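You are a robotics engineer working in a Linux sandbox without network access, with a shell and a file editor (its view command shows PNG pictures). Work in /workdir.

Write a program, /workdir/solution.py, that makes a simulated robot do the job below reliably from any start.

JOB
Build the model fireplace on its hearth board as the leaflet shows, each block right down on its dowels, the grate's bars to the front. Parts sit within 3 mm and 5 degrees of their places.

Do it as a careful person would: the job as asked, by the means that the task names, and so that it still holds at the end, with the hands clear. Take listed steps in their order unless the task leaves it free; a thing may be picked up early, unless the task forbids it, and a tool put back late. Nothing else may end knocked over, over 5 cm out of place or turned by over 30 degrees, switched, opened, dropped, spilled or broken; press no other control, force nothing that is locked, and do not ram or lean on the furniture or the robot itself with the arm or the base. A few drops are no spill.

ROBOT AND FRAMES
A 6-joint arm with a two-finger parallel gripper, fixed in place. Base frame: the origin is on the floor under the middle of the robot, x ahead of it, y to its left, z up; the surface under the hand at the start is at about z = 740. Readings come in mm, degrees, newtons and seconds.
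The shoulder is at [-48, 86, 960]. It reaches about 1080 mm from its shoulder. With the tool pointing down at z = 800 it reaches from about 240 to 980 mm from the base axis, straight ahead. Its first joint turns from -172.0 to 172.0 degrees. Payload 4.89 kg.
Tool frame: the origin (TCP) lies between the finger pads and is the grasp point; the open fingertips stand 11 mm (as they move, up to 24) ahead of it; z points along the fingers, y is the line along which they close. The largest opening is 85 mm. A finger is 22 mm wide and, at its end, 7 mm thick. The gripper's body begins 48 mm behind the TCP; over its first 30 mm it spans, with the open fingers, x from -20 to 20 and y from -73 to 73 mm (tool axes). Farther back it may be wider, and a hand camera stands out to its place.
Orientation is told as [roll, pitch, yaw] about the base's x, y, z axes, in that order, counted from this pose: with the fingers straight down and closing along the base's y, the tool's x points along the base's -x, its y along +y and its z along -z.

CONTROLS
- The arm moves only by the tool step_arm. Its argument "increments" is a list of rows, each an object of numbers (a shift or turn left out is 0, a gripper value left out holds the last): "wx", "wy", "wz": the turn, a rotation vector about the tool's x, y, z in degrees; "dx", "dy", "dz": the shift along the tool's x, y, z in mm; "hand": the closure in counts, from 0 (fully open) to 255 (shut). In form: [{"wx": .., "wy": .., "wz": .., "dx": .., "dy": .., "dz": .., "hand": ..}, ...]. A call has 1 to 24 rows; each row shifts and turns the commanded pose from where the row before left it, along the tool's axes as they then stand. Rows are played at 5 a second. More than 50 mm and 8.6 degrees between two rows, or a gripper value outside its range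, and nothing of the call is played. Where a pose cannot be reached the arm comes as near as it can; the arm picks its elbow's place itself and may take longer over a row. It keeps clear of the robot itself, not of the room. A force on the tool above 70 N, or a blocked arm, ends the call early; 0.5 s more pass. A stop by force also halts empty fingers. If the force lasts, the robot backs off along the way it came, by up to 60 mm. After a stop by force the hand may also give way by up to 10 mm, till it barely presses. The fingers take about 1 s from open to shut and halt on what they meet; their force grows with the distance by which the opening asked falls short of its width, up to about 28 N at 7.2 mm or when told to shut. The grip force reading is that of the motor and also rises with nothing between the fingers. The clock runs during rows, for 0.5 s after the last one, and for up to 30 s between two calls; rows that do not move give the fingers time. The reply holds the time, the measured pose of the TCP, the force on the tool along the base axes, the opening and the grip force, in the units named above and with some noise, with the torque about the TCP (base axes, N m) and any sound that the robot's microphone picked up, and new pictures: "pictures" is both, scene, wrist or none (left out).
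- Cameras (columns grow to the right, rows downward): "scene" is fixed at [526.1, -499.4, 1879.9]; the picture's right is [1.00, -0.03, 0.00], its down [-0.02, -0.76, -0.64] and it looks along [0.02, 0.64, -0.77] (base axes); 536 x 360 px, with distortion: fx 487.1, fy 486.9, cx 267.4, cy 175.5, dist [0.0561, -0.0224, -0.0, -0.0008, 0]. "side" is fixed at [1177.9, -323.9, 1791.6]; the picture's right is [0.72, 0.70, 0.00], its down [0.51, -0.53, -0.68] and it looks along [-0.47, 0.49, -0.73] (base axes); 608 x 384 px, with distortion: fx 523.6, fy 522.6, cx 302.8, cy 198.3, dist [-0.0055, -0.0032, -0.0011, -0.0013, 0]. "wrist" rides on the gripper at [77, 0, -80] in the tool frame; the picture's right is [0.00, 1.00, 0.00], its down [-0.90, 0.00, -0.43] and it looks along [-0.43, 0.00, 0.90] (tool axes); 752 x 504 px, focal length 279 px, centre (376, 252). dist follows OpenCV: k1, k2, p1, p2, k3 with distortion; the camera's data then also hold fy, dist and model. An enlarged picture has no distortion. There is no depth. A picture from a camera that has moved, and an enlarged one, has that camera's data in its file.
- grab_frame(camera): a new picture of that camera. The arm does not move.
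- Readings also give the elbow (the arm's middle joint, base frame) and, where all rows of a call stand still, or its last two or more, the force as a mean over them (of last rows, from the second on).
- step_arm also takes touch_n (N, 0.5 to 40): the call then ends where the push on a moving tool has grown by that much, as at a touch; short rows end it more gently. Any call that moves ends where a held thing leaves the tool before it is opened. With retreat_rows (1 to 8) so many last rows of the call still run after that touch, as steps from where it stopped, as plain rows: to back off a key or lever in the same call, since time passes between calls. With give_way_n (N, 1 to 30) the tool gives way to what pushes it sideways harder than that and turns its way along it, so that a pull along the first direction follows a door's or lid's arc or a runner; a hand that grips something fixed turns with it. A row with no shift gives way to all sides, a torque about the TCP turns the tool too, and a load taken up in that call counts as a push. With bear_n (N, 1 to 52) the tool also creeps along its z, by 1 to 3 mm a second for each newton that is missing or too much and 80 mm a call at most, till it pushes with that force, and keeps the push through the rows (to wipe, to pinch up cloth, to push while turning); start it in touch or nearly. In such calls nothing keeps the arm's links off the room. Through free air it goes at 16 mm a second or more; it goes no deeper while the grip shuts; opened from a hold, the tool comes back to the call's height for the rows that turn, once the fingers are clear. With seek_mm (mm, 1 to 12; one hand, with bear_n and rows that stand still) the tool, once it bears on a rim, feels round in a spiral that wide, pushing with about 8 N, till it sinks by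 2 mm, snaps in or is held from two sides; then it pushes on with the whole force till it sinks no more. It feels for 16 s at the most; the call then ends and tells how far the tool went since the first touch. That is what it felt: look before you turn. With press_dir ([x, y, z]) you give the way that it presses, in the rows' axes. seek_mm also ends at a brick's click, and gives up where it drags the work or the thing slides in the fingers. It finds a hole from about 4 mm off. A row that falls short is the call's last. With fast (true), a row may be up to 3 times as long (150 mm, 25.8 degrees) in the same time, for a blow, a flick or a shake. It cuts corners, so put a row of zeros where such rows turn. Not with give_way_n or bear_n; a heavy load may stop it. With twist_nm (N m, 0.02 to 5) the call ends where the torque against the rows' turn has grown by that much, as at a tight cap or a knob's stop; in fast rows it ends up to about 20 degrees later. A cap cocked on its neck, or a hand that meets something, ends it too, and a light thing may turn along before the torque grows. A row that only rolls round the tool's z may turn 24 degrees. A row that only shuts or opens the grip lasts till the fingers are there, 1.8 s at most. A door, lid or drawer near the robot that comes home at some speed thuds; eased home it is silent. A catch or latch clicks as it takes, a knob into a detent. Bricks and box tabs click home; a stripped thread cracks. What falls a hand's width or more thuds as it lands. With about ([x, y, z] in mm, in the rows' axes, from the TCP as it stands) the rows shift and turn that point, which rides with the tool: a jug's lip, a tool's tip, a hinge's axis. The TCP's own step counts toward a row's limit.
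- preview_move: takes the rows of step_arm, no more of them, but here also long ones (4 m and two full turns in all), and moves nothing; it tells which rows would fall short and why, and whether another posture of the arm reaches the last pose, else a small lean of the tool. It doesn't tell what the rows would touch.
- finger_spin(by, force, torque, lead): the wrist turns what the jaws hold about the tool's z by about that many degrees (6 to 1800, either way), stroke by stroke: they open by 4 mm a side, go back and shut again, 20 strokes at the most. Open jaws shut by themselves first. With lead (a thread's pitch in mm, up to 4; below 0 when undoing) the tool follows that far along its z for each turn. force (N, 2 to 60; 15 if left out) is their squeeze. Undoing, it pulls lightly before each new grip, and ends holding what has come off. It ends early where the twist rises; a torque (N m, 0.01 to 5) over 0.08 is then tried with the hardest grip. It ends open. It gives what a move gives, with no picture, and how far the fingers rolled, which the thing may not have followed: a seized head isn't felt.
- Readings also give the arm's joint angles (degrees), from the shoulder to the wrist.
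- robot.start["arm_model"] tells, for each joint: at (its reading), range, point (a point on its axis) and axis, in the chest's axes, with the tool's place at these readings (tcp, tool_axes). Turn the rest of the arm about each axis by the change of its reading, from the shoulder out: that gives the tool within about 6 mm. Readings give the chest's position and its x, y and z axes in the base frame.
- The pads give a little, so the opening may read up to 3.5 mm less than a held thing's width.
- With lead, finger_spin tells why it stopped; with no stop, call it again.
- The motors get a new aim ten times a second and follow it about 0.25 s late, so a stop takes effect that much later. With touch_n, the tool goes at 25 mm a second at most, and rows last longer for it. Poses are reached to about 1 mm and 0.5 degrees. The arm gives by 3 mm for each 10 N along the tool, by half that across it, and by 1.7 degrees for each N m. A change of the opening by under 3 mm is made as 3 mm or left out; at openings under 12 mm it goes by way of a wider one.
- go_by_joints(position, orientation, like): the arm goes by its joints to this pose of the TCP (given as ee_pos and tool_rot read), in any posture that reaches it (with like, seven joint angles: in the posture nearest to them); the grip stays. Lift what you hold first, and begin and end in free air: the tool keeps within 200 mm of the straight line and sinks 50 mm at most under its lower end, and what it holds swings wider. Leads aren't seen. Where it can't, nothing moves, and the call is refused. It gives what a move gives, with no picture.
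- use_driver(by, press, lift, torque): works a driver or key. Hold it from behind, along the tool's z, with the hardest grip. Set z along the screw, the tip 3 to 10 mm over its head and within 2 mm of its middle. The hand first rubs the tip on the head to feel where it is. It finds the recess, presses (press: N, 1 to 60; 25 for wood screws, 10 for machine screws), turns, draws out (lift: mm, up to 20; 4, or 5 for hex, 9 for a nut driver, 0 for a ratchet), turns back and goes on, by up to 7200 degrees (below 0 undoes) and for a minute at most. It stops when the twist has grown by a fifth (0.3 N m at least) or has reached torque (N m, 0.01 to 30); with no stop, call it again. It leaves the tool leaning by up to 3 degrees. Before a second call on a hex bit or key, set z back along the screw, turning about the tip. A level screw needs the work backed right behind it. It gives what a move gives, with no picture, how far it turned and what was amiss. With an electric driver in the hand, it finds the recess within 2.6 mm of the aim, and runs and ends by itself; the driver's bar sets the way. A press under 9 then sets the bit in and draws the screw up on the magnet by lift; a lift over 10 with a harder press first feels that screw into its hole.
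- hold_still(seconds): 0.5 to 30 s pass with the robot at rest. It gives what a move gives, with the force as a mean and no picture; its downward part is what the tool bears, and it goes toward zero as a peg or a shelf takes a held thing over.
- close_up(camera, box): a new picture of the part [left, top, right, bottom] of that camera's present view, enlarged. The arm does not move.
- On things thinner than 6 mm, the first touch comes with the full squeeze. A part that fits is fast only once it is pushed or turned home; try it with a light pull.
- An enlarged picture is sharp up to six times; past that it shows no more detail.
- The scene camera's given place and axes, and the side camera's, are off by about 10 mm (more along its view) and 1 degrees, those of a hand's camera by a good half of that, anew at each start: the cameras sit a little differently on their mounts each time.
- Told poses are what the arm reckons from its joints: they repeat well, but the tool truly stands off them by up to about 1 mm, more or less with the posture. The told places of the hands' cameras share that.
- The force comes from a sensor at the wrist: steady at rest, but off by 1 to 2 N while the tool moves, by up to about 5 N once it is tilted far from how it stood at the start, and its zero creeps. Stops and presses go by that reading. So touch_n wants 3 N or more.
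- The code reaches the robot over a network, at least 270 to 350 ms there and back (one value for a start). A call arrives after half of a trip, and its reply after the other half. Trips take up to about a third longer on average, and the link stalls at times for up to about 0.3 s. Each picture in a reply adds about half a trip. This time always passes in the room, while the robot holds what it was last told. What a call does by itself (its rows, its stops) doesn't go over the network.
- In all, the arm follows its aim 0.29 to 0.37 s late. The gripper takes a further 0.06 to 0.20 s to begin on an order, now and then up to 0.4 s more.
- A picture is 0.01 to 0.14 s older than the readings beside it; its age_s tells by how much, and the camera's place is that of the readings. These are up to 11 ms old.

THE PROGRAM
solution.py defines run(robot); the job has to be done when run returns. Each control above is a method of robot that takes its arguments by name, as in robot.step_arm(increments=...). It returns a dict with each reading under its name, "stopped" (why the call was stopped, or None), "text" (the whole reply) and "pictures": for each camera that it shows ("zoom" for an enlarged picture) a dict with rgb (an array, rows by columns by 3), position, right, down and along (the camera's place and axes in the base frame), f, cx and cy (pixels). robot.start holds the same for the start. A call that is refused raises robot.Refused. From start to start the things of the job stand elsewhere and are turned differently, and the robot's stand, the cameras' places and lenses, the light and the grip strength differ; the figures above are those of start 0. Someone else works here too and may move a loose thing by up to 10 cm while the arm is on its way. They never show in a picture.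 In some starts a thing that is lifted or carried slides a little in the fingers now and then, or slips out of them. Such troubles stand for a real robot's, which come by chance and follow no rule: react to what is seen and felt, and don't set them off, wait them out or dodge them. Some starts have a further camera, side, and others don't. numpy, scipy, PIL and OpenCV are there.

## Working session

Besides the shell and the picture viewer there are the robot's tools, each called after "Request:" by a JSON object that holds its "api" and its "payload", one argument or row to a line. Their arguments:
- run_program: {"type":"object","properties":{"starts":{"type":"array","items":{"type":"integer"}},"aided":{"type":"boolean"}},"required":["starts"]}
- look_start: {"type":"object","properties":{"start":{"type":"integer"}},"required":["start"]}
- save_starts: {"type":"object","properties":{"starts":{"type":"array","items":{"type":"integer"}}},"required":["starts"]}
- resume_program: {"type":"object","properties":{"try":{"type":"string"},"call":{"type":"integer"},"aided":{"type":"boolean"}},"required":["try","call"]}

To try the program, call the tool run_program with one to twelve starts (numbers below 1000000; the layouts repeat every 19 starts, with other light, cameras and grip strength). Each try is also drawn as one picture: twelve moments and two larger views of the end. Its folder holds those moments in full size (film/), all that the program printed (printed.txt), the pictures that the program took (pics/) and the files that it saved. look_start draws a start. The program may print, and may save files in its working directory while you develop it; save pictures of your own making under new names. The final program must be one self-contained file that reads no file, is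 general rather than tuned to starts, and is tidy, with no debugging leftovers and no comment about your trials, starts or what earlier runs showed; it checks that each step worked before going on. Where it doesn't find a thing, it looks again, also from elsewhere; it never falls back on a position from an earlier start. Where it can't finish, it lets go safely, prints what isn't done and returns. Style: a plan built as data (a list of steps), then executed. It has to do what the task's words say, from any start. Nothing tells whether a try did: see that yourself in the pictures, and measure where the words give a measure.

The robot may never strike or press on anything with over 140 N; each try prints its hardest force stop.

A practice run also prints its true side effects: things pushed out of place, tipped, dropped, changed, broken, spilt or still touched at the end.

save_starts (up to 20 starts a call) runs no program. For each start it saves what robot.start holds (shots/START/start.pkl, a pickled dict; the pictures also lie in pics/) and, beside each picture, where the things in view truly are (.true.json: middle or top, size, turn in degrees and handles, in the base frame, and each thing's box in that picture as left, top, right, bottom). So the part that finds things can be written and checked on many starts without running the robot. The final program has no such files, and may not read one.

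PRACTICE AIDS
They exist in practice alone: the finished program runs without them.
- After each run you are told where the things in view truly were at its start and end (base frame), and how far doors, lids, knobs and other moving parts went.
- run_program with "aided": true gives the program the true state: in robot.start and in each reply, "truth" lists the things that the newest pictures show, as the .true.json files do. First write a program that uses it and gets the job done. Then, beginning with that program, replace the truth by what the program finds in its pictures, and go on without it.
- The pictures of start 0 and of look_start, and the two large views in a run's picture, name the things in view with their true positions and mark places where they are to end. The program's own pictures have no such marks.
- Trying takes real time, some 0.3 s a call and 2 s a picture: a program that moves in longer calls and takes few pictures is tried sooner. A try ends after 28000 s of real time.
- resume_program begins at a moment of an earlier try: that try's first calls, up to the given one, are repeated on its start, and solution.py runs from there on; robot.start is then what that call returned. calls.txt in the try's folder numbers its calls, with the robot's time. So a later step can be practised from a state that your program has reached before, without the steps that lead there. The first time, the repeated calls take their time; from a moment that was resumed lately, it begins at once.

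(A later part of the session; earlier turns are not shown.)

```bash
cd /workdir && cat src/00_head.py src/10_geom.py src/20_parts.py
```

```text
"""Build the model fireplace on its hearth board, in the order of the leaflet.

Lengths are in mm and angles in degrees; a pose is a 4 x 4 matrix. Everything is found
with the wrist camera, whose mount is first calibrated on the hearth board.
"""
import copy
import functools
import itertools
from dataclasses import dataclass, field

import cv2
import numpy as np
from scipy.spatial import ConvexHull
from scipy.spatial.transform import Rotation


class Trouble(Exception):
    """A step did not go as it should."""


# ---------------------------------------------------------------- geometry

def pose(x=0.0, y=0.0, z=0.0, rx=0.0, ry=0.0, rz=0.0):
    """A shift and a rotation vector as a pose."""
    t = np.eye(4)
    t[:3, :3] = cv2.Rodrigues(np.radians([float(rx), float(ry), float(rz)]))[0]
    t[:3, 3] = x, y, z
    return t


def numbers(t):
    """The shift and the rotation vector of a pose."""
    return np.r_[t[:3, 3], Rotation.from_matrix(t[:3, :3]).as_rotvec(degrees=True)]


def inverse(t):
    back = np.eye(4)
    back[:3, :3] = t[:3, :3].T
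    back[:3, 3] = -t[:3, :3].T @ t[:3, 3]
    return back


def apply(t, points):
    return np.asarray(points, float) @ t[:3, :3].T + t[:3, 3]


def moved(t, shift):
    """The pose shifted along the base axes."""
    t = t.copy()
    t[:3, 3] += shift
    return t


def raised(t, height):
    return moved(t, [0.0, 0.0, height])


def heading(vector):
    return float(np.degrees(np.arctan2(vector[1], vector[0])))


def wrapped(angle):
    return (angle + 180.0) % 360.0 - 180.0


def unit(vector):
    return vector / np.maximum(np.linalg.norm(vector, axis=-1, keepdims=True), 1e-9)


def apart(a, b):
    """The distance and the angle between two poses."""
    d = numbers(inverse(a) @ b)
    return float(np.linalg.norm(d[:3])), float(np.linalg.norm(d[3:]))


def box(x0, x1, y0, y1, z0, z1):
    return np.array([[x0, y0, z0], [x1, y1, z1]], float)


def block(length, width, height):
    return box(-length / 2, length / 2, -width / 2, width / 2, 0, height)


def corners(b):
    return np.array(list(itertools.product(*b.T)))


class Boxes:
    """A set of oriented boxes: the pose of each one's middle, and its half sizes."""

    def __init__(self, poses, halves):
        self.poses = np.reshape(poses, (-1, 4, 4))
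        self.halves = np.reshape(halves, (-1, 3))

    @classmethod
    def of(cls, limits, frame=np.eye(4)):
        return cls(frame @ pose(*limits.mean(0)), (limits[1] - limits[0]) / 2)

    @classmethod
    def joined(cls, sets):
        return cls(np.vstack([s.poses for s in sets]), np.vstack([s.halves for s in sets]))

    def at(self, poses):
        """The set at a pose, or once at each of several."""
        poses = np.reshape(poses, (-1, 1, 4, 4))
        return Boxes(poses @ self.poses, np.tile(self.halves, (len(poses), 1)))

    def grown(self, margin):
        return Boxes(self.poses, self.halves + margin)

    def _along_axes(self, other, i, j):
        """For pairs of boxes: the axes that may part them, and their offset and extent along each."""
        a, b = self.poses[i, :3, :3], other.poses[j, :3, :3]
        own, theirs = a.transpose(0, 2, 1), b.transpose(0, 2, 1)
        crossed = np.cross(own[:, :, None], theirs[:, None]).reshape(-1, 9, 3)
        axes = unit(np.hstack([own, theirs, crossed]) + 1e-7)
        offset = axes @ (self.poses[i, :3, 3:] - other.poses[j, :3, 3:])
        extent = np.abs(axes @ a) @ self.halves[i, :, None] + np.abs(axes @ b) @ other.halves[j, :, None]
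        return axes, offset[..., 0], extent[..., 0]

    def _bounds(self):
        return self.poses[:, :3, 3], (np.abs(self.poses[:, :3, :3]) @ self.halves[..., None])[..., 0]

    def _near(self, other, far):
        (own, own_size), (theirs, their_size) = self._bounds(), other._bounds()
        return np.nonzero((np.abs(own[:, None] - theirs) < own_size[:, None] + their_size + far).all(-1))

    def gap(self, other, far=30.0):
        """The least room between the two sets; negative where they overlap."""
        _, offset, extent = self._along_axes(other, *self._near(other, far))
        return float((np.abs(offset) - extent).max(1).min(initial=far))

    def lifts(self, other):
        """How far each box has to rise to be over the other set; -inf where it passes beside it."""
        i, j = self._near(other, [0, 0, np.inf])
        axes, offset, extent = self._along_axes(other, i, j)
        ends = np.stack([-extent - offset, extent - offset]) / axes[..., 2]
        enter, leave = ends.min(0).max(1), ends.max(0).min(1)
        lifts = np.full(len(self.poses), -np.inf)
        np.maximum.at(lifts, i[enter < leave], leave[enter < leave])
        return lifts


DOWN = np.diag([-1.0, 1.0, -1.0, 1.0])


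def tool_poses(values):
    """Poses from rows of x, y, z, yaw, pitch and roll."""
    poses = np.tile(np.eye(4), (len(values), 1, 1))
    poses[:, :3, :3] = Rotation.from_euler("xyz", values[:, :2:-1] * [1, -1, 1], degrees=True).as_matrix()
    poses[:, :3, 3] = values[:, :3]
    return poses @ DOWN


def tool_pose(position, yaw, pitch=0.0, roll=0.0):
    """Fingers down and the camera facing along yaw; pitch swings the fingers that way."""
    return tool_poses(np.array([[*position, yaw, pitch, roll]], float))[0]


def tool_angles(t):
    """The yaw, pitch and roll that tool_pose takes."""
    roll, pitch, yaw = Rotation.from_matrix((t @ DOWN)[:3, :3]).as_euler("xyz", degrees=True)
    return np.array([yaw, -pitch, roll])


# ---------------------------------------------------------------- the kit

DOWEL = 7.0
SLAB_TOP = 37.0

# Each finish as yellowness, redness and brightness, counted from the table's wood.
FINISH = {
    "wood": (0.0, 0.0, 0.0), "board": (0.15, 0.13, -0.15),
    "stone": (-0.32, 0.0, -0.15), "slate": (-0.37, 0.0, -0.65), "soot": (-0.32, 0.0, -0.95),
    "iron": (-0.28, 0.0, -1.5), "clay": (0.1, 0.42, -0.7), "bark": (-0.12, 0.12, -1.0),
    "log": (0.05, 0.15, -0.8),
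    "paper": (-0.29, 0.0, 0.15), "hand": (-0.28, 0.0, -1.5),
}


class Solid:
    """A convex piece of one finish."""

    def __init__(self, finish, points, frame=np.eye(4)):
        self.finish, self.own, self.frame = finish, points, frame
        self.points = apply(frame, points)
        self.planes = np.unique(ConvexHull(self.points).equations.round(5), axis=0)
        self.boxes = Boxes.of(np.array([np.min(points, 0), np.max(points, 0)]), frame)

    def hit(self, origin, rays):
        """How far along each ray the piece is met; inf for a miss."""
        gap = -(self.planes[:, :3] @ origin + self.planes[:, 3])
        slope = rays @ self.planes[:, :3].T
        with np.errstate(divide="ignore", invalid="ignore"):
            along = gap / slope
        enter = np.where(slope < 0, along, 0).max(1)
        leave = np.where(slope >= 0, along, np.inf).min(1)
        return np.where(enter < leave, enter, np.inf)


def cuboid(finish, *limits):
    return Solid(finish, corners(box(*limits)))


def turned(finish, profile, x=0.0, y=0.0, z=0.0, sides=12):
    angles = np.arange(sides) * 2 * np.pi / sides
    return Solid(finish, [(x + r * np.cos(a), y + r * np.sin(a), z + h)
                          for r, h in profile for a in angles])


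def dowels(places, z):
    return [turned("wood", [(2.55, 0), (2.55, 4.8), (1.4, DOWEL)], x, y, z) for x, y in places]


@dataclass(eq=False)
class Kind:
    """A part, in its own frame: the origin is under its middle, and its front faces -y.

    turns leave it alike, margin is the doubt about its shape, and berth the room left in passing it.
    """

    name: str
    size: tuple
    solids: list
    turns: tuple = (0, 180)
    margin: float = 0.0
    berth: float = 15.0

    def __post_init__(self):
        self.body = block(*self.size)
        self.points = np.vstack([s.points for s in self.solids])
        self.boxes = Boxes.joined([s.boxes for s in self.solids])


def masonry(name, length, width, height, pegs=()):
    """A brick block; its facing stands a little proud of its body."""
    x, y = length / 2 + 0.3, width / 2 + 0.2
    return Kind(name, (length, width, height),
                [cuboid("stone", -x, x, -y, y, 0, height)] + dowels([(p, 0) for p in pegs], height))


HEARTH = Kind("hearth board", (270, 135, 20), [
    cuboid("board", -135, 135, -67.5, 67.5, 0, 20),
    cuboid("stone", -104.7, 104.7, -28.0, 49.5, 20, SLAB_TOP),
    cuboid("soot", -16, 16, 5.7, 33.7, SLAB_TOP - 0.1, SLAB_TOP + 0.05),
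] + dowels([(s * x, y) for s in (-1, 1) for x, y in
            [(76.2, 6.7), (76.2, 38.7), (40.0, 42.2), (22.5, 15.7)]], SLAB_TOP), turns=(0,))
GRATE = Kind("fire grate", (26, 20, 13), [
    cuboid("iron", -12.7, 12.7, -10, 8, 0, 12.6), cuboid("iron", -13, 13, 7.8, 10, 0, 20.7),
], turns=(0,))
RACK = Kind("log rack", (30, 24, 21), [
    cuboid("log", -13.8, 13.8, -12.2, 12.2, 0, 19), cuboid("wood", -13.8, 3.6, -12.3, 12.3, 19, 20.5),
    cuboid("bark", 3.6, 13.8, -12.3, 12.3, 19, 20.5),
    cuboid("iron", -15, -13.8, -12, 12, 0, 21), cuboid("iron", 13.8, 15, -12, 12, 0, 21),
], turns=(0,))
BREAST = Kind("chimney breast", (56, 39, 77), [
    cuboid("stone", -28.2, 28.2, -19.6, 19.6, 26, 77),
    cuboid("stone", -28.2, -16.5, -19.6, 19.6, 0, 26), cuboid("stone", 16.5, 28.2, -19.6, 19.6, 0, 26),
    cuboid("stone", -26, -16.5, -28, -19.6, 0, 36), cuboid("stone", 16.5, 26, -28, -19.6, 0, 36),
    cuboid("stone", -16.5, 16.5, -28, -19.6, 26, 36), cuboid("clay", -28, 28, -32.5, -19.6, 36, 41),
], turns=(0,))
PIER = masonry("brick pier", 20, 53, 77, [0])
PANEL = masonry("wall panel", 131, 14, 77)
LINTEL = masonry("lintel", 172.3, 53.3, 15, [-14, 14])
WIDE = masonry("wide chimney block", 56, 48, 55.5, [-14, 14])
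SLIM = masonry("slim chimney block", 46, 32, 56, [-14, 14])
COPING = Kind("chimney coping", (56, 42, 12),
              [cuboid("slate", -28, 28, -21, 21, 0, 12)] + dowels([(0, 0)], 12))
POT = Kind("chimney pot", (17, 17, 23), [
    turned("clay", [(8.5, 0), (8.5, 3), (7.4, 8), (7.0, 20)], sides=24),
    turned("clay", [(8.45, 20), (8.45, 23)], sides=24),
], turns=tuple(range(0, 360, 30)))
LEAFLET = Kind("leaflet", (420, 136, 290), [
    Solid("paper", corners(box(-210, 210, 0, 3, 0, 303)), pose(y=-68, rx=-18)),
    Solid("paper", corners(box(-210, 210, -3, 0, 0, 291)), pose(y=68, rx=8)),
], turns=(0,), margin=6.0)


def furniture(length, depth):
    """The table, with the walls behind it and beyond its ends; the origin is on its top."""
    x, y = length / 2, depth / 2
    return (Kind("table", (length, depth, 0), [cuboid("wood", -x, x, -y, y, -25, 0)]),
            Kind("walls", (0, 0, 0), [cuboid("stone", -x - 300, x + 300, y + 19, y + 100, 0, 900)] + [
                cuboid("stone", a, a + 100, -y, y, 0, 900) for a in (x + 60, -x - 160)], margin=2.0,
                 berth=1.0))


@dataclass(eq=False)
class Thing:
    """A part where it stands."""

    kind: Kind
    pose: np.ndarray

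    @property
    def middle(self):
        return apply(self.pose, self.kind.body.mean(0))

    @property
    def points(self):
        return apply(self.pose, self.kind.points)

    @property
    def boxes(self):
        return self.kind.boxes.at(self.pose)

    @property
    def upright(self):
        return self.pose[2, 2] > 0.99


@dataclass
class Gate:
    """An edge that a part has to pass: its height over the part's place, the offsets to try, the push."""

    level: float
    offsets: list
    force: float


ON_DOWELS = Gate(DOWEL, sorted(itertools.product((0, 1.5, -1.5, 3, -3), repeat=2),
                               key=lambda offset: np.hypot(*offset))[:13], 22)
BETWEEN_PIERS = Gate(77, [(0.5 * k, 1.6) for k in sorted(range(-6, 7), key=abs)], 4)
AGAINST_BREAST = Gate(DOWEL, [(0, 0.2), (0, 1.2), (0, -0.8), (0, 2.2)], 15)


@dataclass(eq=False)
class Step:
    """One part of the leaflet: its place on the hearth, the way down, and where it is pressed home."""

    name: str
    kind: Kind
    place: tuple
    gates: tuple = ()
    press: tuple = ()


PLAN = [
    Step("grate", GRATE, (0, 19.7, SLAB_TOP)),
    Step("left log rack", RACK, (-47.2, 15.7, SLAB_TOP)),
    Step("right log rack", RACK, (47.2, 15.7, SLAB_TOP)),
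    Step("chimney breast", BREAST, (0, 15.7, SLAB_TOP), (ON_DOWELS,), ((-16, 0), (16, 0))),
    Step("left pier", PIER, (-76.2, 22.7, SLAB_TOP), (ON_DOWELS,), ((0, -16), (0, 16))),
    Step("right pier", PIER, (76.2, 22.7, SLAB_TOP), (ON_DOWELS,), ((0, -16), (0, 16))),
    Step("wall panel", PANEL, (0, 42.2, SLAB_TOP), (BETWEEN_PIERS, AGAINST_BREAST), ((-44, 0), (44, 0))),
    Step("lintel", LINTEL, (0, 22.7, SLAB_TOP + 77), (ON_DOWELS,), ((-72, 0), (72, 0))),
    Step("wide chimney block", WIDE, (0, 22.7, SLAB_TOP + 92), (ON_DOWELS,), ((0, 0),)),
    Step("slim chimney block", SLIM, (0, 22.7, SLAB_TOP + 147.5), (ON_DOWELS,), ((0, 0),)),
    Step("coping", COPING, (0, 22.7, SLAB_TOP + 203.5), (ON_DOWELS,), ((-14, 0), (14, 0))),
    Step("chimney pot", POT, (0, 22.7, SLAB_TOP + 215.5), (ON_DOWELS,), ((0, 0),)),
]


def hearth_with(steps):
    """The hearth board with the parts of some steps on it."""
    solids = [Solid(s.finish, s.own, pose(*step.place) @ s.frame) for step in steps for s in step.kind.solids]
    return Kind(HEARTH.name, HEARTH.size, HEARTH.solids + solids)
```

```bash
cd /workdir && cat src/30_arm.py
```

```text
# ---------------------------------------------------------------- the arm

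OPEN = 85.2
CAMERA = np.array([76.0, 0.0, -81.0])
CAMERA_HOUSING = Boxes.of(box(46, 102, -24, 24, -135, -58))


def tip_length(width):
    """How far the fingertips stand ahead of the TCP at an opening."""
    return float(np.interp(width, [0, 18, 35, 45, 55, 65, 75, OPEN],
                           [24.0, 24.3, 23.2, 21.9, 20.0, 17.7, 14.7, 11.0]))


@functools.lru_cache(maxsize=None)
def hand_shape(shut, wide):
    """The gripper in the tool's frame, as the fingers go between two openings."""
    tip, back, inner, outer = tip_length(shut), tip_length(wide), shut / 2, wide / 2
    knuckle = np.interp(wide, [0, 30, 65, OPEN], [64, 68, 71, 77])
    finger = [box(-11, 11, inner, outer + 7.5, back - 20, tip),
              box(-11, 11, inner, outer + 13, back - 37, tip - 20),
              box(-20, 20, inner, outer + 31, -60, tip - 37)]
    body = [box(-24, 24, -knuckle, knuckle, -110, -48), box(-66, 46, -46, 46, -290, -78)]
    fingers = [Solid("hand", corners(b), pose(rz=turn)) for b in finger for turn in (0, 180)]
    return Kind("hand", (0, 0, 0), fingers + [Solid("hand", corners(b)) for b in body])


class Kinematics:
    """Closed-form posture of the arm, with its lengths taken from the robot's own model."""

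    def __init__(self, start):
        model = start["arm_model"]
        points, axes = np.array(model["point"]) + start["chest position"], np.array(model["axis"])
        self.origin = points[0]
        self.upper, self.fore = (np.linalg.norm(np.cross(points[a] - points[b], axes[1]))
                                 for a, b in [(1, 3), (3, 4)])
        self.link = (points[6] - points[5]) @ -axes[5]
        self.offset = (points[5] - points[0]) @ axes[1]
        self.tool = (np.array(start["ee_pos"]) - points[5]) @ axes[6]
        self.roll_limit = model["range"][6][1] - 3.0

    def posture(self, t):
        """The first and last joints' angles and the places of the others; None if out of reach."""
        wrist = t[:3, 3] - self.tool * t[:3, 2]
        rel = wrist - self.origin
        radius = np.hypot(rel[0], rel[1])
        if radius < 2 * self.offset:
            return None
        turn = np.arctan2(rel[1], rel[0]) - np.arcsin(self.offset / radius)
        across = np.array([-np.sin(turn), np.cos(turn), 0.0])
        if abs(across @ t[:3, 2]) > 0.87:
            return None
        link = unit(np.cross(t[:3, 2], across))
        reach = wrist - self.link * link - self.offset * across - self.origin
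        length = np.linalg.norm(reach)
        roll = np.degrees(np.arctan2(link @ t[:3, 1], -link @ t[:3, 0]))
        if not 280 < length < self.upper + self.fore - 5 or abs(roll) > self.roll_limit:
            return None
        along = (self.upper ** 2 - self.fore ** 2 + length ** 2) / (2 * length)
        elbow = (along * reach + np.sqrt(self.upper ** 2 - along ** 2) * np.cross(reach, across)) / length
        return dict(turn=np.degrees(turn), roll=roll, across=across, joints=[
            self.origin + elbow, self.origin + reach, wrist - self.link * link, wrist])

    def links(self, t):
        """Boxes round the forearm, the wrist and the camera; None if the pose is out of reach."""
        posture = self.posture(t)
        if posture is None:
            return None
        poses, halves = np.tile(np.eye(4), (3, 1, 1)), np.full((3, 3), 58.0)
        for k, (a, b) in enumerate(itertools.pairwise(posture["joints"])):
            along = unit(b - a)
            side = unit(np.cross(along, posture["across"] if k != 1 else [0, 0, 1]))
            poses[k, :3] = np.stack([along, side, np.cross(along, side), (a + b) / 2], 1)
            halves[k, 0] += np.linalg.norm(b - a) / 2
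        return Boxes.joined([Boxes(poses, halves), CAMERA_HOUSING.at(t)])

    def span(self, a, b):
        """Two poses as rows for tool_poses, turned the way round that the last joint allows."""
        ends = [self.posture(a), self.posture(b)]
        first = np.r_[a[:3, 3], tool_angles(a)]
        change = np.r_[b[:3, 3] - a[:3, 3], wrapped(tool_angles(b) - first[3:])]
        if None not in ends:
            wanted = (ends[1]["turn"] - ends[1]["roll"]) - (ends[0]["turn"] - ends[0]["roll"])
            change[3] = wanted + wrapped(change[3] - wanted)
        return np.array([first, first + change])

    def through(self, stops, step, turn=7.5):
        """Evenly spaced poses through rows for tool_poses; None if any is out of reach."""
        change = np.diff(stops, axis=0)
        rows = np.maximum(np.linalg.norm(change[:, :3], axis=1) / step, np.abs(change[:, 3:]).sum(1) / turn)
        marks = np.r_[0, np.cumsum(rows + 1e-6)]
        evenly = np.linspace(0, marks[-1], int(marks[-1]) + 2)[1:]
        path = list(tool_poses(np.stack([np.interp(evenly, marks, column) for column in stops.T], 1)))
        return path if all(self.posture(t) for t in path) else None

    def sweep(self, a, b, step=40.0):
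        return self.through(self.span(a, b), step)


class Arm:
    """Turns poses into rows, and keeps track of the commanded pose and of the grip."""

    def __init__(self, robot):
        self.robot = robot
        self.kinematics = Kinematics(robot.start)
        self.reading = robot.start
        self.aim = self.at

    @property
    def at(self):
        roll, pitch, yaw = self.reading["tool_rot"]
        return tool_pose(self.reading["ee_pos"], yaw, -pitch, roll)

    @property
    def width(self):
        return self.reading["width"]

    def _call(self, rows, **options):
        try:
            self.reading = self.robot.step_arm(increments=rows, **options)
        except self.robot.Refused as refusal:
            raise Trouble(f"a move was refused: {refusal}") from refusal
        return self.reading["stopped"]

    def play(self, path, **options):
        """Go through the poses. Returns why the arm stopped early, or None."""
        for first in range(0, len(path), 24):
            chunk = path[first:first + 24]
            steps = [numbers(inverse(a) @ b) for a, b in zip([self.aim] + chunk, chunk)]
            travel = sum(np.linalg.norm(s[:3]) for s in steps)
            rows = [dict(zip(("dx", "dy", "dz", "wx", "wy", "wz"), map(float, s))) for s in steps]
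            stopped = self._call(rows, **options)
            if stopped or apart(chunk[-1], self.at)[0] > 20:
                self.aim = self.at
                return stopped or "the arm fell short"
            drift = numbers(inverse(chunk[-1]) @ self.at)
            self.aim = chunk[-1] @ pose(*(drift * min(0.4, travel / 300)))
        return None

    def line(self, target, step=40.0):
        path = self.kinematics.sweep(self.aim, target, step)
        if path is None:
            raise Trouble("a pose is out of reach")
        return path

    def follow(self, path):
        """Go through poses in free air."""
        stopped = self.play(path)
        if stopped:
            raise Trouble(stopped)

    def go(self, target, step=40.0):
        self.follow(self.line(target, step))

    def lower(self, depth, force=4.0, step=1.0):
        """Go straight down till the push has grown by a force. Returns whether it did."""
        start, before = self.aim, self.at
        stopped = self.play(self.line(raised(start, -depth), step), touch_n=force)
        if stopped:
            self.aim = raised(start, self.at[2, 3] - before[2, 3])
        elif self.at[2, 3] > self.aim[2, 3] + 1.5:
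            self.go(raised(self.aim, self.at[2, 3] - self.aim[2, 3]))
        return bool(stopped)

    def settle(self, target):
        """Come down exactly to a pose, making up on the last few mm for the play in the joints."""
        path = self.line(raised(target, 3), 3)
        for height in (3, 2, 1, 0):
            stopped = self.play(path, touch_n=8)
            if stopped:
                raise Trouble(stopped)
            error = numbers(inverse(self.at) @ raised(target, height))
            path = [raised(self.aim @ pose(*(0.8 * error)), -1)]

    def set_width(self, width):
        counts = int(np.clip(round((OPEN - width) * 255 / OPEN), 0, 255))
        self._call([dict(hand=counts)])
```

```bash
cd /workdir && cat src/40_vision.py
```

```text
# ---------------------------------------------------------------- pictures

def log_colour(rgb, blur=0.8):
    logs = np.log(cv2.GaussianBlur(rgb.astype(np.float32), (0, 0), blur) + 8)
    yellow = logs[..., 1] - logs[..., 2]
    return np.dstack([yellow, logs[..., 0] - logs[..., 1] - 0.42 * yellow, logs[..., 1]])


def shades(colour):
    """Colours in units that mix in a straight line across a blurred edge."""
    yellow, red, light = np.moveaxis(np.asarray(colour, np.float32), -1, 0)
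    r, g, b = np.exp(light + red + 0.42 * yellow), np.exp(light), np.exp(light - yellow)
    return np.stack([(g - b) / 0.1, (r - g - 0.42 * (g - b)) / 0.08, g / 0.25], -1)


def disc(size):
    return cv2.getStructuringElement(cv2.MORPH_ELLIPSE, (size, size))


@dataclass
class Camera:
    """What is learnt about the wrist camera: its mount's error, its lens and the table's colour."""

    mount: np.ndarray = field(default_factory=lambda: np.eye(4))
    zoom: float = 0.9985
    wood: np.ndarray = None

    def learn_wood(self, pictures):
        colours = np.vstack([log_colour(p["rgb"])[::4, ::4].reshape(-1, 3) for p in pictures])
        wood = (colours[:, 0] > 0.22) & (np.abs(colours[:, 1]) < 0.13) & (colours[:, 2] > 4.3)
        if wood.mean() < 0.02:
            raise Trouble("the table is not in sight")
        self.wood = np.median(colours[wood], axis=0)


class View:
    """A wrist picture, with the hand as it stood."""

    def __init__(self, camera, picture, hand=None):
        self.camera = camera
        self.hand = hand
        self.focal = picture["f"]
        self.centre = np.array([picture["cx"], picture["cy"]]) - 0.5
        self.shape = np.array(picture["rgb"].shape[1::-1])
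        left, _, right = np.linalg.svd(np.stack([picture[k] for k in ("right", "down", "along")], 1))
        self.told = pose(*picture["position"])
        self.told[:3, :3] = left @ right
        self.colour = (log_colour(picture["rgb"]) - camera.wood).astype(np.float32)
        self.shades = shades(self.colour)

    @property
    def pose(self):
        return self.told @ self.camera.mount

    def pixels(self, points):
        seen = apply(inverse(self.pose), points)
        return seen[..., :2] / np.maximum(seen[..., 2:], 1.0) * self.focal * self.camera.zoom + self.centre

    def rays(self, pixels):
        flat = (pixels - self.centre) / (self.focal * self.camera.zoom)
        return unit(np.c_[flat, np.ones(len(flat))]) @ self.pose[:3, :3].T

    def shows(self, pixels, border=0):
        return ((pixels >= border) & (pixels <= self.shape - 1 - border)).all(-1)

    def scale(self, point):
        """Pixels to a mm at a point."""
        return self.focal / max(apply(inverse(self.pose), point)[2], 1.0)

    @staticmethod
    def sample(image, pixels, outside=0):
        grid = pixels.reshape(len(pixels), -1, 2).astype(np.float32)
        found = cv2.remap(image, grid, None, cv2.INTER_LINEAR, borderValue=(outside,) * 4)
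        return found.reshape(pixels.shape[:-1] + image.shape[2:])

    def bare_table(self):
        """The pixels that show the table top."""
        yellow, red, light = cv2.split(self.colour)
        wood = (np.abs(yellow) < 0.12) & (np.abs(red) < 0.06) & (light > -0.7)
        if wood.mean() > 0.1:
            yellow, red, light = (c - np.median(c[wood]) for c in (yellow, red, light))
        size = 2 * int(self.focal / 65) + 1
        groove = cv2.morphologyEx(light, cv2.MORPH_BLACKHAT, disc(size))
        other = (yellow < -0.12) | (red > 0.13) | (light < -0.95) | (groove > 0.14)
        return 1 - cv2.morphologyEx(other.astype(np.uint8), cv2.MORPH_CLOSE, disc(size))

    def silhouette(self, things):
        mask = np.zeros(self.shape[::-1], np.uint8)
        back = inverse(self.pose)
        for thing in things:
            for solid in thing.kind.solids:
                points = apply(back @ thing.pose, solid.points)
                near, far = points[points[:, 2] < 20], points[points[:, 2] >= 20]
                if len(far):
                    share = (20 - near[:, None, 2:]) / (far[:, 2:] - near[:, None, 2:])
                    cut = (near[:, None] + share * (far - near[:, None])).reshape(-1, 3)
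                    pixels = self.pixels(apply(self.pose, np.vstack([far, cut])))
                    cv2.fillConvexPoly(mask, cv2.convexHull(pixels.round().astype(np.int32)), 1)
        return mask

    def unexplained(self, things):
        """The pixels that show neither the bare table, which comes first, nor any of the things."""
        table, *others = things
        size = 2 * int(self.focal / 130) + 1
        known = cv2.dilate(self.silhouette(others + ([self.hand] if self.hand else [])), disc(size))
        return cv2.erode(self.silhouette([table]), disc(3 * size)) & (1 - known) & (1 - self.bare_table)

    def cast(self, pixels, things):
        """The solid that each pixel shows (None for the background), and how far off it is."""
        rays = self.rays(pixels)
        nearest = np.full(len(rays), np.inf)
        solids = np.full(len(rays), None)
        low, high = pixels.min(0), pixels.max(0)
        for thing in things + ([self.hand] if self.hand else []):
            outline = self.pixels(thing.points)
            if (outline.max(0) < low).any() or (outline.min(0) > high).any():
                continue
            back = inverse(thing.pose)
            origin, turned_rays = apply(back, self.pose[:3, 3]), rays @ back[:3, :3].T
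            for solid in thing.kind.solids:
                depth = solid.hit(origin, turned_rays)
                solids[depth < nearest] = solid
                nearest = np.minimum(nearest, depth)
        return solids, nearest

    def edges(self, blur):
        """For each pixel how clear an edge it lies on, and that edge's direction at twice its angle."""
        smooth = cv2.GaussianBlur(self.colour * np.float32([2, 2, 1]), (0, 0), blur)
        across, down = (cv2.Sobel(smooth, -1, dx, 1 - dx, scale=blur / 8) for dx in (1, 0))
        both = np.dstack([(across ** 2 - down ** 2).sum(2), 2 * (across * down).sum(2)])
        strength = np.sqrt(np.linalg.norm(both, axis=2, keepdims=True))
        return both / (strength + 1e-6) / (strength + 0.05)


def finishes(solids):
    return np.array([s.finish if s else "stone" for s in solids])


def shades_of(solids):
    return shades([FINISH[name] for name in finishes(solids)])


@dataclass
class Outline:
    """Points on a part's visible edges, and where the picture shows those edges."""

    view: View
    points: np.ndarray
    normals: np.ndarray
    contrast: np.ndarray
    marks: np.ndarray = None
    found: np.ndarray = None

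    @classmethod
    def of(cls, view, thing, others, spacing=7.0):
        points, normals, owners = [], [], []
        for solid in thing.kind.solids:
            pixels = view.pixels(apply(thing.pose, solid.points))
            ring = cv2.convexHull(pixels.astype(np.float32), returnPoints=False)[:, 0]
            for a, b in zip(ring, np.roll(ring, -1)):
                along = pixels[b] - pixels[a]
                count = int(np.clip(np.linalg.norm(along) / spacing + 0.7, 0, 24))
                share = (np.arange(count)[:, None] + 0.5) / max(count, 1)
                points += list(solid.points[a] + share * (solid.points[b] - solid.points[a]))
                normals += [unit(np.array([along[1], -along[0]]))] * count
                owners += [solid] * count
        points, normals = np.reshape(points, (-1, 3)), np.reshape(normals, (-1, 2))
        pixels = view.pixels(apply(thing.pose, points))
        keep = view.shows(pixels, 3)
        if not keep.any():
            return cls(view, points[keep], normals[keep], points[keep])
        beside = np.vstack([pixels - 0.8 * normals, pixels + 1.5 * normals])
        inner, outer = np.split(view.cast(beside, [thing] + others)[0], 2)
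        contrast = shades_of(outer) - shades_of(inner)
        keep &= (inner == np.array(owners)) & (finishes(outer) != "hand")
        keep &= np.linalg.norm(contrast, axis=1) > 1.2
        return cls(view, points[keep], normals[keep], contrast[keep])

    def search(self, at, reach):
        """Look along each normal for the change of colour that is due there."""
        pixels = self.view.pixels(apply(at, self.points))
        steps = np.arange(-np.ceil(reach) - 1, np.ceil(reach) + 1.5)
        tangents = self.normals[:, ::-1] * [1, -1]
        grid = (pixels[:, None, None] + steps[:, None, None] * self.normals[:, None, None]
                + np.array([-1.0, 0.0, 1.0])[:, None] * tangents[:, None, None])
        colour = View.sample(self.view.shades, grid, np.nan).mean(2)
        profile = np.einsum("nsc,nc->ns", colour, unit(self.contrast))
        rise = np.nan_to_num(profile[:, 2:] - profile[:, :-2])
        rise /= np.linalg.norm(self.contrast, axis=1, keepdims=True)
        best = np.argmax(rise * np.exp(-0.7 * (steps[1:-1] / reach) ** 2), axis=1)
        best = np.clip(best, 1, rise.shape[1] - 2)
        before, peak, after = (rise[np.arange(len(best)), best + k] for k in (-1, 0, 1))
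        bend = np.minimum(before - 2 * peak + after, -1e-6)
        offset = steps[best + 1] + np.clip(0.5 * (before - after) / bend, -1, 1)
        self.marks = pixels + offset[:, None] * self.normals
        self.found = (peak > 0.12) & (peak >= before) & (peak >= after)

    def misfit(self, at):
        """How far the found edges lie from the part's edges, in pixels."""
        error = ((self.view.pixels(apply(at, self.points)) - self.marks) * self.normals).sum(1)
        return error[self.found]


def outlines(views, thing, others, reach):
    """The thing's outline in each view that shows it, sought within reach (mm)."""
    seen = [Outline.of(view, thing, others) for view in views]
    seen = [o for o in seen if len(o.points) >= 6]
    for outline in seen:
        outline.search(thing.pose, max(reach * outline.view.scale(thing.middle), 2.5))
    return seen


def support(seen, thing, tolerance):
    """The share of the due edges that the pictures show within tolerance (mm)."""
    near = sum((np.abs(o.misfit(thing.pose)) < max(1.2, tolerance * o.view.scale(thing.middle))).sum()
               for o in seen)
    return near / max(sum(len(o.points) for o in seen), 12)


def solve(errors, spread, softness):
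    """Robust Gauss-Newton for a few numbers, each held near zero by its spread."""
    values = np.zeros(len(spread))
    for _ in range(5):
        now = errors(values)
        slope = np.stack([(errors(values + step) - now) / 1e-3 for step in 1e-3 * np.eye(len(spread))], 1)
        weight = 1 / (softness ** 2 + now ** 2)
        hold = 1 / np.square(spread)
        values -= np.linalg.solve((slope.T * weight) @ slope + np.diag(hold),
                                  (slope.T * weight) @ now + hold * values)
    return values


ON_TABLE = (10, 10, 0, 0, 0, 15)


def fit(views, thing, others, reaches=(6, 3, 1.5, 0.8), freedom=ON_TABLE, axes=np.eye(3)):
    """The thing moved onto its edges in the views, and how well they bear it out.

    freedom tells how far it may shift along and turn about the given axes.
    """
    free = np.flatnonzero(freedom)
    pivot = pose(*thing.middle)
    pivot[:3, :3] = axes
    held = inverse(pivot) @ thing.pose
    total = np.zeros(6)

    def placed(change):
        values = total.copy()
        values[free] += change
        return pivot @ pose(*values) @ held

    for reach in reaches:
        seen = outlines(views, thing, others, reach)
        if sum(o.found.sum() for o in seen) < 8:
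            return thing, 0.0
        softness = max(0.5, reach * np.mean([o.view.scale(thing.middle) for o in seen]) / 4)
        total[free] += solve(lambda change: np.concatenate([o.misfit(placed(change)) for o in seen]),
                             np.array(freedom, float)[free], softness)
        thing = Thing(thing.kind, placed(0.0))
    reach = max(reaches[-1], 1.5)
    return thing, support(outlines(views, thing, others, reach), thing, 0.6 * reach)


def calibrate(camera, views, hearth, others, rise):
    """Fit the camera's mount and the hearth's pose, its height within rise, to several views."""
    seen = []
    for reach in (16, 10, 6, 3, 1.5, 1, 0.8):
        seen = outlines(views, hearth, others, reach)
        if len(seen) < 3:
            return hearth, 0.0
        mount, zoom, at = camera.mount, camera.zoom, hearth.pose

        def errors(change):
            camera.mount, camera.zoom = mount @ pose(*change[:6]), zoom + change[6] / 100
            hearth.pose = at @ pose(*change[7:10], rz=change[10])
            return np.concatenate([o.misfit(hearth.pose) for o in seen])

        errors(solve(errors, [5, 5, 8, 0.6, 0.6, 0.6, 0.02, 10, 10, rise, 3],
                     max(0.5, reach / 2)))
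    return hearth, support(seen, hearth, 0.5)


PALM = np.cos(np.radians(63))


class Imprint:
    """The edges that a part shows as it is gripped; by them it is followed in the fingers."""

    def __init__(self, view, part):
        edges = view.edges(1.5)
        strength = np.linalg.norm(edges, axis=2)
        fingers = Thing(Kind("fingers", (0, 0, 0), view.hand.kind.solids[:6]), view.hand.pose)
        inside = cv2.dilate(view.silhouette([part]), disc(9)) > cv2.dilate(view.silhouette([fingers]), disc(5))
        peaks = inside & (strength >= cv2.dilate(strength, disc(5))) & (strength > 0.25)
        pixels = np.argwhere(peaks)[np.argsort(-strength[peaks])[:600], ::-1].astype(float)
        pixels = pixels[view.rays(pixels) @ view.hand.pose[:3, 2] > PALM]
        if len(pixels) < 30:
            raise Trouble(f"the {part.kind.name} can't be seen in the fingers")
        inward = unit(view.pixels(part.middle) - pixels)
        depth = np.full(len(pixels), np.inf)
        for step in range(0, 12, 2):
            depth = np.where(np.isinf(depth), view.cast(pixels + step * inward, [part])[1], depth)
        pixels, depth = pixels[np.isfinite(depth)], depth[np.isfinite(depth)]
        self.points = apply(inverse(view.hand.pose), view.pose[:3, 3] + view.rays(pixels) * depth[:, None])
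        self.edges = View.sample(edges, pixels)
        self.rig = inverse(view.pose) @ view.hand.pose
        middle = self.points.mean(0)
        sight = middle - inverse(self.rig)[:3, 3]
        self.frame = pose(*middle, ry=np.degrees(np.arctan2(sight[0], sight[2])))

    def slides(self, values):
        """Shifts across and along the line of sight and turns between the pads, as poses of the tool."""
        turns = {angle: pose(ry=angle) for angle in np.unique(values[:, 2])}
        poses = np.array([turns[angle] for angle in values[:, 2]])
        poses[:, [0, 2], 3] = values[:, :2]
        return self.frame @ poses @ inverse(self.frame)

    def likeness(self, view, edges, values, stride=1):
        """How well a view shows the imprint after each slide; the grip's own picture would give 1."""
        poses = view.pose @ self.rig @ self.slides(values)
        points = self.points[::stride] @ poses[:, :3, :3].transpose(0, 2, 1) + poses[:, None, :3, 3]
        found = View.sample(edges, view.pixels(points))
        return (found * self.edges[::stride]).sum((1, 2)) / np.square(self.edges[::stride]).sum()

    def slide(self, view):
        """How the part has moved along the pads, in the tool's frame, and how sure that is."""
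        sharp = view.edges(1.5)
        grid = np.array(list(itertools.product(np.arange(-8, 12, 0.5), np.arange(-9, 16, 1.5), range(-14, 15))))
        rough = self.likeness(view, cv2.GaussianBlur(sharp, (0, 0), 2.5), grid, 1 + len(self.points) // 200)
        best = np.vstack([np.zeros(3), grid[np.argsort(-rough)[:12]]])
        around = np.array(list(itertools.product((0, -1, 1), (0, -3, 3), (0, -2, 2))))
        for step in (0.2, 0.2, 0.2, 0.1, 0.1, 0.1, 0.05, 0.05, 0.025, 0.025):
            tried = best[:, None] + step * around
            scores = self.likeness(view, sharp, tried.reshape(-1, 3)).reshape(len(best), -1)
            best = tried[np.arange(len(best)), scores.argmax(1)]
        still = self.likeness(view, sharp, np.zeros((1, 3)))[0]
        slide = self.slides(best)[scores.max(1).argmax()] if scores.max() > 1.08 * still else np.eye(4)
        return slide, scores.max()
```

```bash
cd /workdir && cat src/45_search.py src/60_scout.py
```

```text
# ---------------------------------------------------------------- finding things

SURE = 0.5


class Grid:
    """A level grid round a frame's origin, onto which pictures are laid at any height."""

    def __init__(self, frame, length, depth, cell):
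        self.cell = cell
        self.shape = int(length / cell), int(depth / cell)
        self.frame = frame @ pose(-length / 2, -depth / 2)

    def lay(self, view, image, height=0.0, outside=0):
        seen = inverse(view.pose) @ raised(self.frame, height)
        focal = view.focal * view.camera.zoom
        lens = np.array([[focal, 0, view.centre[0]], [0, focal, view.centre[1]], [0, 0, 1]])
        warp = lens @ (seen[:3, [0, 1, 3]] * [self.cell, self.cell, 1])
        return cv2.warpPerspective(image.astype(np.uint8), warp, self.shape, borderValue=outside,
                                   flags=cv2.INTER_NEAREST | cv2.WARP_INVERSE_MAP)

    def place(self, column, row, turn):
        return self.frame @ pose(column * self.cell, row * self.cell, rz=turn)

    def outline(self, mask):
        """The pose, length and width of the least rectangle round a mask."""
        (column, row), (length, width), turn = cv2.minAreaRect(cv2.findNonZero(mask.astype(np.uint8)))
        if length < width:
            length, width, turn = width, length, turn + 90
        return self.place(column, row, turn), (length + 1) * self.cell, (width + 1) * self.cell

    def rectangles(self, image, length, width, count, rim=0.0):
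        """The poses at which a rectangle, or its rim alone, stands out best in a map."""
        reach = int((np.hypot(length, width) / 2 + 12) / self.cell)
        x, y = np.mgrid[-reach:reach + 1, -reach:reach + 1][::-1] * self.cell
        turns = np.arange(0, 180, np.clip(500 / length, 2, 15))
        scores = []
        for c, s in zip(np.cos(np.radians(turns)), np.sin(np.radians(turns))):
            out = np.maximum(np.abs(c * x + s * y) - length / 2, np.abs(c * y - s * x) - width / 2)
            inner, outer = (out < -1) & (out > -(rim or width)), (out > 2) & (out < 9)
            kernel = inner / inner.sum() - 0.6 * outer / outer.sum()
            scores.append(cv2.filter2D(image.astype(np.float32), -1, kernel.astype(np.float32),
                                       borderType=cv2.BORDER_CONSTANT))
        best, turn = np.max(scores, axis=0), turns[np.argmax(scores, axis=0)]
        for _ in range(count):
            _, score, _, (column, row) = cv2.minMaxLoc(best)
            if score > 0.25:
                yield self.place(column, row, turn[row, column])
            cv2.circle(best, (column, row), int((width / 2 + 6) / self.cell), 0, -1)


def blobs(mask, least):
    """The connected pieces of a mask with at least so many cells, the largest first."""
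    count, labels, stats, _ = cv2.connectedComponentsWithStats(mask.astype(np.uint8))
    areas = stats[:, cv2.CC_STAT_AREA]
    return [labels == k for k in sorted(range(1, count), key=lambda k: -areas[k]) if areas[k] >= least]


def find_table(views, height):
    """The table and the walls round it, from the wood that the views show."""
    grid = Grid(pose(400, 0, height), 2400, 2400, 4.0)
    votes = sum(grid.lay(view, view.bare_table) for view in views)
    pieces = blobs(cv2.morphologyEx(np.uint8(votes > 0), cv2.MORPH_OPEN, disc(21)), 1500)
    if not pieces:
        raise Trouble("the table is not in sight")
    at, length, depth = grid.outline(np.any(pieces, axis=0))
    if at[:3, 1] @ at[:3, 3] < 0:
        at = at @ pose(rz=180)
    return [Thing(kind, at) for kind in furniture(length, depth)]


def best_views(views, point, count):
    """The views that show a point largest and most nearly from above."""
    showing = [v for v in views if v.shows(v.pixels(point), 15)]
    return sorted(showing, key=lambda v: -v.scale(point) * unit(v.pose[:3, 3] - point)[2] ** 4)[:count]


def find_hearth(views, table):
    """The hearth board by its red rim, and its front by the slab that lies on it."""
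    grid = Grid(table.pose, *table.kind.size[:2], 4.0)
    fits = []
    for view in views:
        rim = (view.colour[..., 1] > 0.06) & (view.colour[..., 0] > -0.05)
        for at in grid.rectangles(grid.lay(view, rim, HEARTH.size[2]), *HEARTH.size[:2], 1, rim=20):
            fits += [fit([view], Thing(HEARTH, at @ pose(rz=turn)), [table], (10, 6, 3, 1.5),
                         (10, 10, 8, 1, 1, 5)) for turn in (0, 180)]
    hearth, sure = max(fits, key=lambda f: f[1], default=(None, 0))
    if sure < SURE:
        return None
    return Thing(HEARTH, pose(*hearth.pose[:2, 3], table.pose[2, 3], rz=heading(hearth.pose[:, 0])))


class Survey:
    """What stands on the table, from the space that the views leave when the bare top is cut away."""

    def __init__(self, views, known):
        self.views, self.known = views, list(known)
        self.table = known[0]
        self.grid = Grid(self.table.pose, *self.table.kind.size[:2], 2.0)
        self.heights = np.zeros(self.grid.shape[::-1])
        standing = np.ones(self.heights.shape, bool)
        bare = [cv2.erode(view.bare_table, disc(3)) for view in views]
        for height in itertools.chain(range(4, 88, 4), range(88, 200, 12)):
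            for view, mask in zip(views, bare):
                standing &= self.grid.lay(view, mask, height) == 0
            self.heights[standing] = height

    def unexplained(self, height):
        """For each cell, how many views show something unknown at a height."""
        return sum(self.grid.lay(v, v.unexplained(self.known), height) for v in self.views)

    def standing(self, height):
        return (self.heights >= max(height - 12, height / 3)) & (self.unexplained(height / 2) > 0)

    def match(self, kind, guesses, count=3, reaches=(6, 3, 1.5, 1)):
        """The guess that the pictures bear out best, fitted to them; None if they bear out none."""
        fits = [fit(best_views(self.views, at[:3, 3], count), Thing(kind, at), self.known, reaches)
                for at in guesses]
        taken = Boxes.joined([t.boxes for t in self.known[2:]])
        for thing, sure in sorted(fits, key=lambda f: -f[1]):
            if sure > SURE and thing.boxes.gap(taken) > -4:
                thing.sure = sure
                self.known.append(thing)
                return thing
        return None

    def find(self, kind, rests=(np.eye(4),)):
        """A part that lies in any of the given ways."""
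        guesses = []
        for rest in rests:
            body = apply(rest, corners(kind.body))
            rest = moved(rest, -np.r_[body.mean(0)[:2], body[:, 2].min()])
            length, width, height = np.ptp(body, axis=0)
            alike = 360 // len(kind.turns) if rest[2, 2] > 0.9 else 360
            turns = range(0, alike, 180 if abs(length - width) > 10 else 90 if length > 40 else 45)
            guesses += [at @ pose(rz=turn) @ rest
                        for at in self.grid.rectangles(self.standing(height), length, width, 3)
                        for turn in turns]
        return self.match(kind, guesses)

    def find_leaflet(self):
        """The leaflet by the front of its foot, as the table behind it can't be seen."""
        length, depth, _ = LEAFLET.size
        strips = self.grid.rectangles(self.heights > 0, length, depth / 2, 3)
        return self.match(LEAFLET, [at @ pose(rz=turn) @ pose(y=depth / 4)
                                    for at in strips for turn in (0, 180)], 8, (14, 8, 4))

    def leftovers(self):
        unknown = np.uint8((self.heights > 0) & (self.unexplained(6) > 1))
        return blobs(cv2.morphologyEx(unknown, cv2.MORPH_OPEN, disc(5)), 30)

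    def clutter(self):
        """Boxes round whatever else stands on the table."""
        solids = []
        for blob in self.leftovers():
            for low, high in [(0, 30), (30, 60), (60, 90), (90, 200)]:
                if (blob & (self.heights > low)).sum() > 20:
                    at, length, width = self.grid.outline(blob & (self.heights > low))
                    solids.append(Solid("stone", corners(block(length, width, high)), at))
        return [Thing(Kind("clutter", (0, 0, 0), solids, margin=2.0), np.eye(4))] if solids else []
# ---------------------------------------------------------------- looking round

TABLE_TOP = 740.0
OVERHEAD = 345.0
BIG_FIRST = [PANEL, BREAST, PIER, WIDE, SLIM, LINTEL, COPING, RACK, GRATE, POT]


class Scout:
    """Moves the hand through free air, takes pictures, and keeps the room up to date."""

    def __init__(self, robot):
        self.robot, self.arm, self.camera = robot, Arm(robot), Camera()
        self.room = Room(self.arm.kinematics)
        self.frame = np.array(robot.start["pictures"]["wrist"]["rgb"].shape[1::-1])
        self.lens = self.rig = None

    def hand(self):
        return hand_shape(round(self.arm.width), round(self.arm.width))

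    def travel(self, target, load=None):
        shape = Boxes.joined([self.hand().boxes] + ([load] if load else []))
        self.arm.follow(self.room.route(self.arm.aim, target, shape))

    def picture(self, middle=(0.5, 0.5), share=1.0):
        size = self.frame * np.clip(share, 0.2, 1)
        corner = np.clip(self.frame * middle - size / 2, 0, self.frame - size)
        part = [int(v) for v in np.r_[corner, corner + size]]
        return self.robot.close_up(camera="wrist", box=part)["pictures"]["zoom"]

    def look(self, points=None):
        """A view of the given points, or else of all that lies before the fingers."""
        middle, share = (0.5, 0.0), 2 / 3
        if points is not None:
            self.lens.told = self.arm.at @ self.rig
            pixels = np.clip(self.lens.pixels(points) / self.frame, 0, 1)
            middle, share = (pixels.min(0) + pixels.max(0)) / 2, np.ptp(pixels, axis=0).max() + 0.1
        return View(self.camera, self.picture(middle, share), Thing(self.hand(), self.arm.at))

    def visit(self, poses):
        """Go to the first of the poses that is free; False if none is."""
        for at in poses:
            if self.room.clearance([at], self.hand().boxes, self.room.obstacles()) >= ROOM_TO_TRAVEL:
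                self.travel(at)
                return True
        return False

    def facing(self, point, yaw, pitch=0, roll=0, distance=220):
        """Poses from which the camera faces a point, nearest first; yaw counts from the table's back."""
        slant = tool_pose((0, 0, 0), heading(self.room.table.pose[:, 1]) + yaw, pitch, roll)
        return [moved(slant, point - apply(slant, CAMERA + np.array([-0.2, 0, 0.98]) * (distance + more)))
                for more in (0, 30, 60, 100, 150)]

    def overview(self):
        """Pictures from high up, in a fan before the robot."""
        pictures = []
        self.arm.go(raised(self.arm.aim, TABLE_TOP + OVERHEAD + 15 - self.arm.aim[2, 3]))
        bearings = (0, 30, 60) if heading(self.arm.aim[:, 3]) < 30 else (60, 30, 0)
        for bearing in bearings:
            place = apply(pose(rz=bearing), [560, 0, TABLE_TOP + OVERHEAD + 15])
            self.arm.go(tool_pose(place, bearing))
            pictures.append((self.picture(), self.arm.at))
        self.camera.learn_wood([p for p, _ in pictures])
        views = [View(self.camera, p, Thing(self.hand(), at)) for p, at in pictures]
        self.lens, self.rig = copy.copy(views[-1]), inverse(self.arm.at) @ views[-1].told
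        return views

    def scan(self):
        """Views from high up, all along the table."""
        table, views = self.room.table, []
        stations = [(-0.27, 0.2, 1), (-0.15, -0.1, 1), (0, 0, 1), (0, 0, -1),
                    (0.14, -0.1, -1), (0.27, 0.2, -1), (0.38, 0, -1)]
        for along, back, side in stations:
            at = table.pose @ tool_pose([along * table.kind.size[0], back * table.kind.size[1], OVERHEAD],
                                        90 + 90 * side)
            inward = -unit(at[:3, 3] * [1, 1, 0])
            poses = [moved(at, inward * pull) for pull in range(0, 300, 15)]
            if self.visit(t for t in poses if self.arm.kinematics.posture(moved(t, -12 * inward))):
                views.append(self.look())
        return views

    def inspect(self, point):
        """Close views of a point from two sides."""
        views = []
        for yaws in [(60, 90, 30, 0), (-60, -90, -30, 0)]:
            poses = (t for pitch in (0, 15, 30, 45) for yaw in yaws for t in self.facing(point, yaw, pitch))
            if self.visit(poses):
                views.append(self.look(point + corners(box(-80, 80, -80, 80, 0, 60))))
        return views

    def settle_in(self):
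        """Find the table and the hearth, and calibrate the camera on the hearth."""
        room = self.room
        wide = self.overview()
        room.table, room.walls = find_table(wide, TABLE_TOP)
        views = self.scan()
        guess = find_hearth(wide + views, room.table)
        if guess is None:
            raise Trouble("the hearth board is not in sight")
        room.hearth, _ = calibrate(self.camera, wide + views, guess, [room.table], 1e-3)
        room.table, room.walls = find_table(views, TABLE_TOP)
        self.take_stock(wide + views, [])
        close = []
        for yaw, pitch, roll in [(0, 0, -20), (-80, 0, 0), (0, 22, 0), (0, -10, 0), (80, 0, 0), (0, 0, 20)]:
            if self.visit(self.facing(raised(room.hearth.pose, SLAB_TOP)[:3, 3], yaw, pitch, roll)):
                close.append(self.look())
        room.hearth, sure = calibrate(self.camera, wide + views + close, room.hearth, [room.table], 3)
        if sure < SURE or len(close) < 3:
            raise Trouble("the camera could not be calibrated")
        room.table, room.walls = find_table(views, room.hearth.pose[2, 3])
        return wide + views

    def take_stock(self, views, kinds):
        """Find the leaflet and the given parts, looking closer at whatever is left over."""
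        room = self.room
        for last in (False, True):
            survey = Survey(views, [room.table, room.walls, room.hearth])
            leaflet = survey.find_leaflet()
            found = [survey.find(kind) for kind in sorted(kinds, key=BIG_FIRST.index)]
            room.loose = [part for part in found if part]
            room.fixtures = ([leaflet] if leaflet else []) + survey.clutter()
            if last or all(found):
                return
            for blob in survey.leftovers():
                views = views + self.inspect(survey.grid.outline(blob)[0][:3, 3])
```

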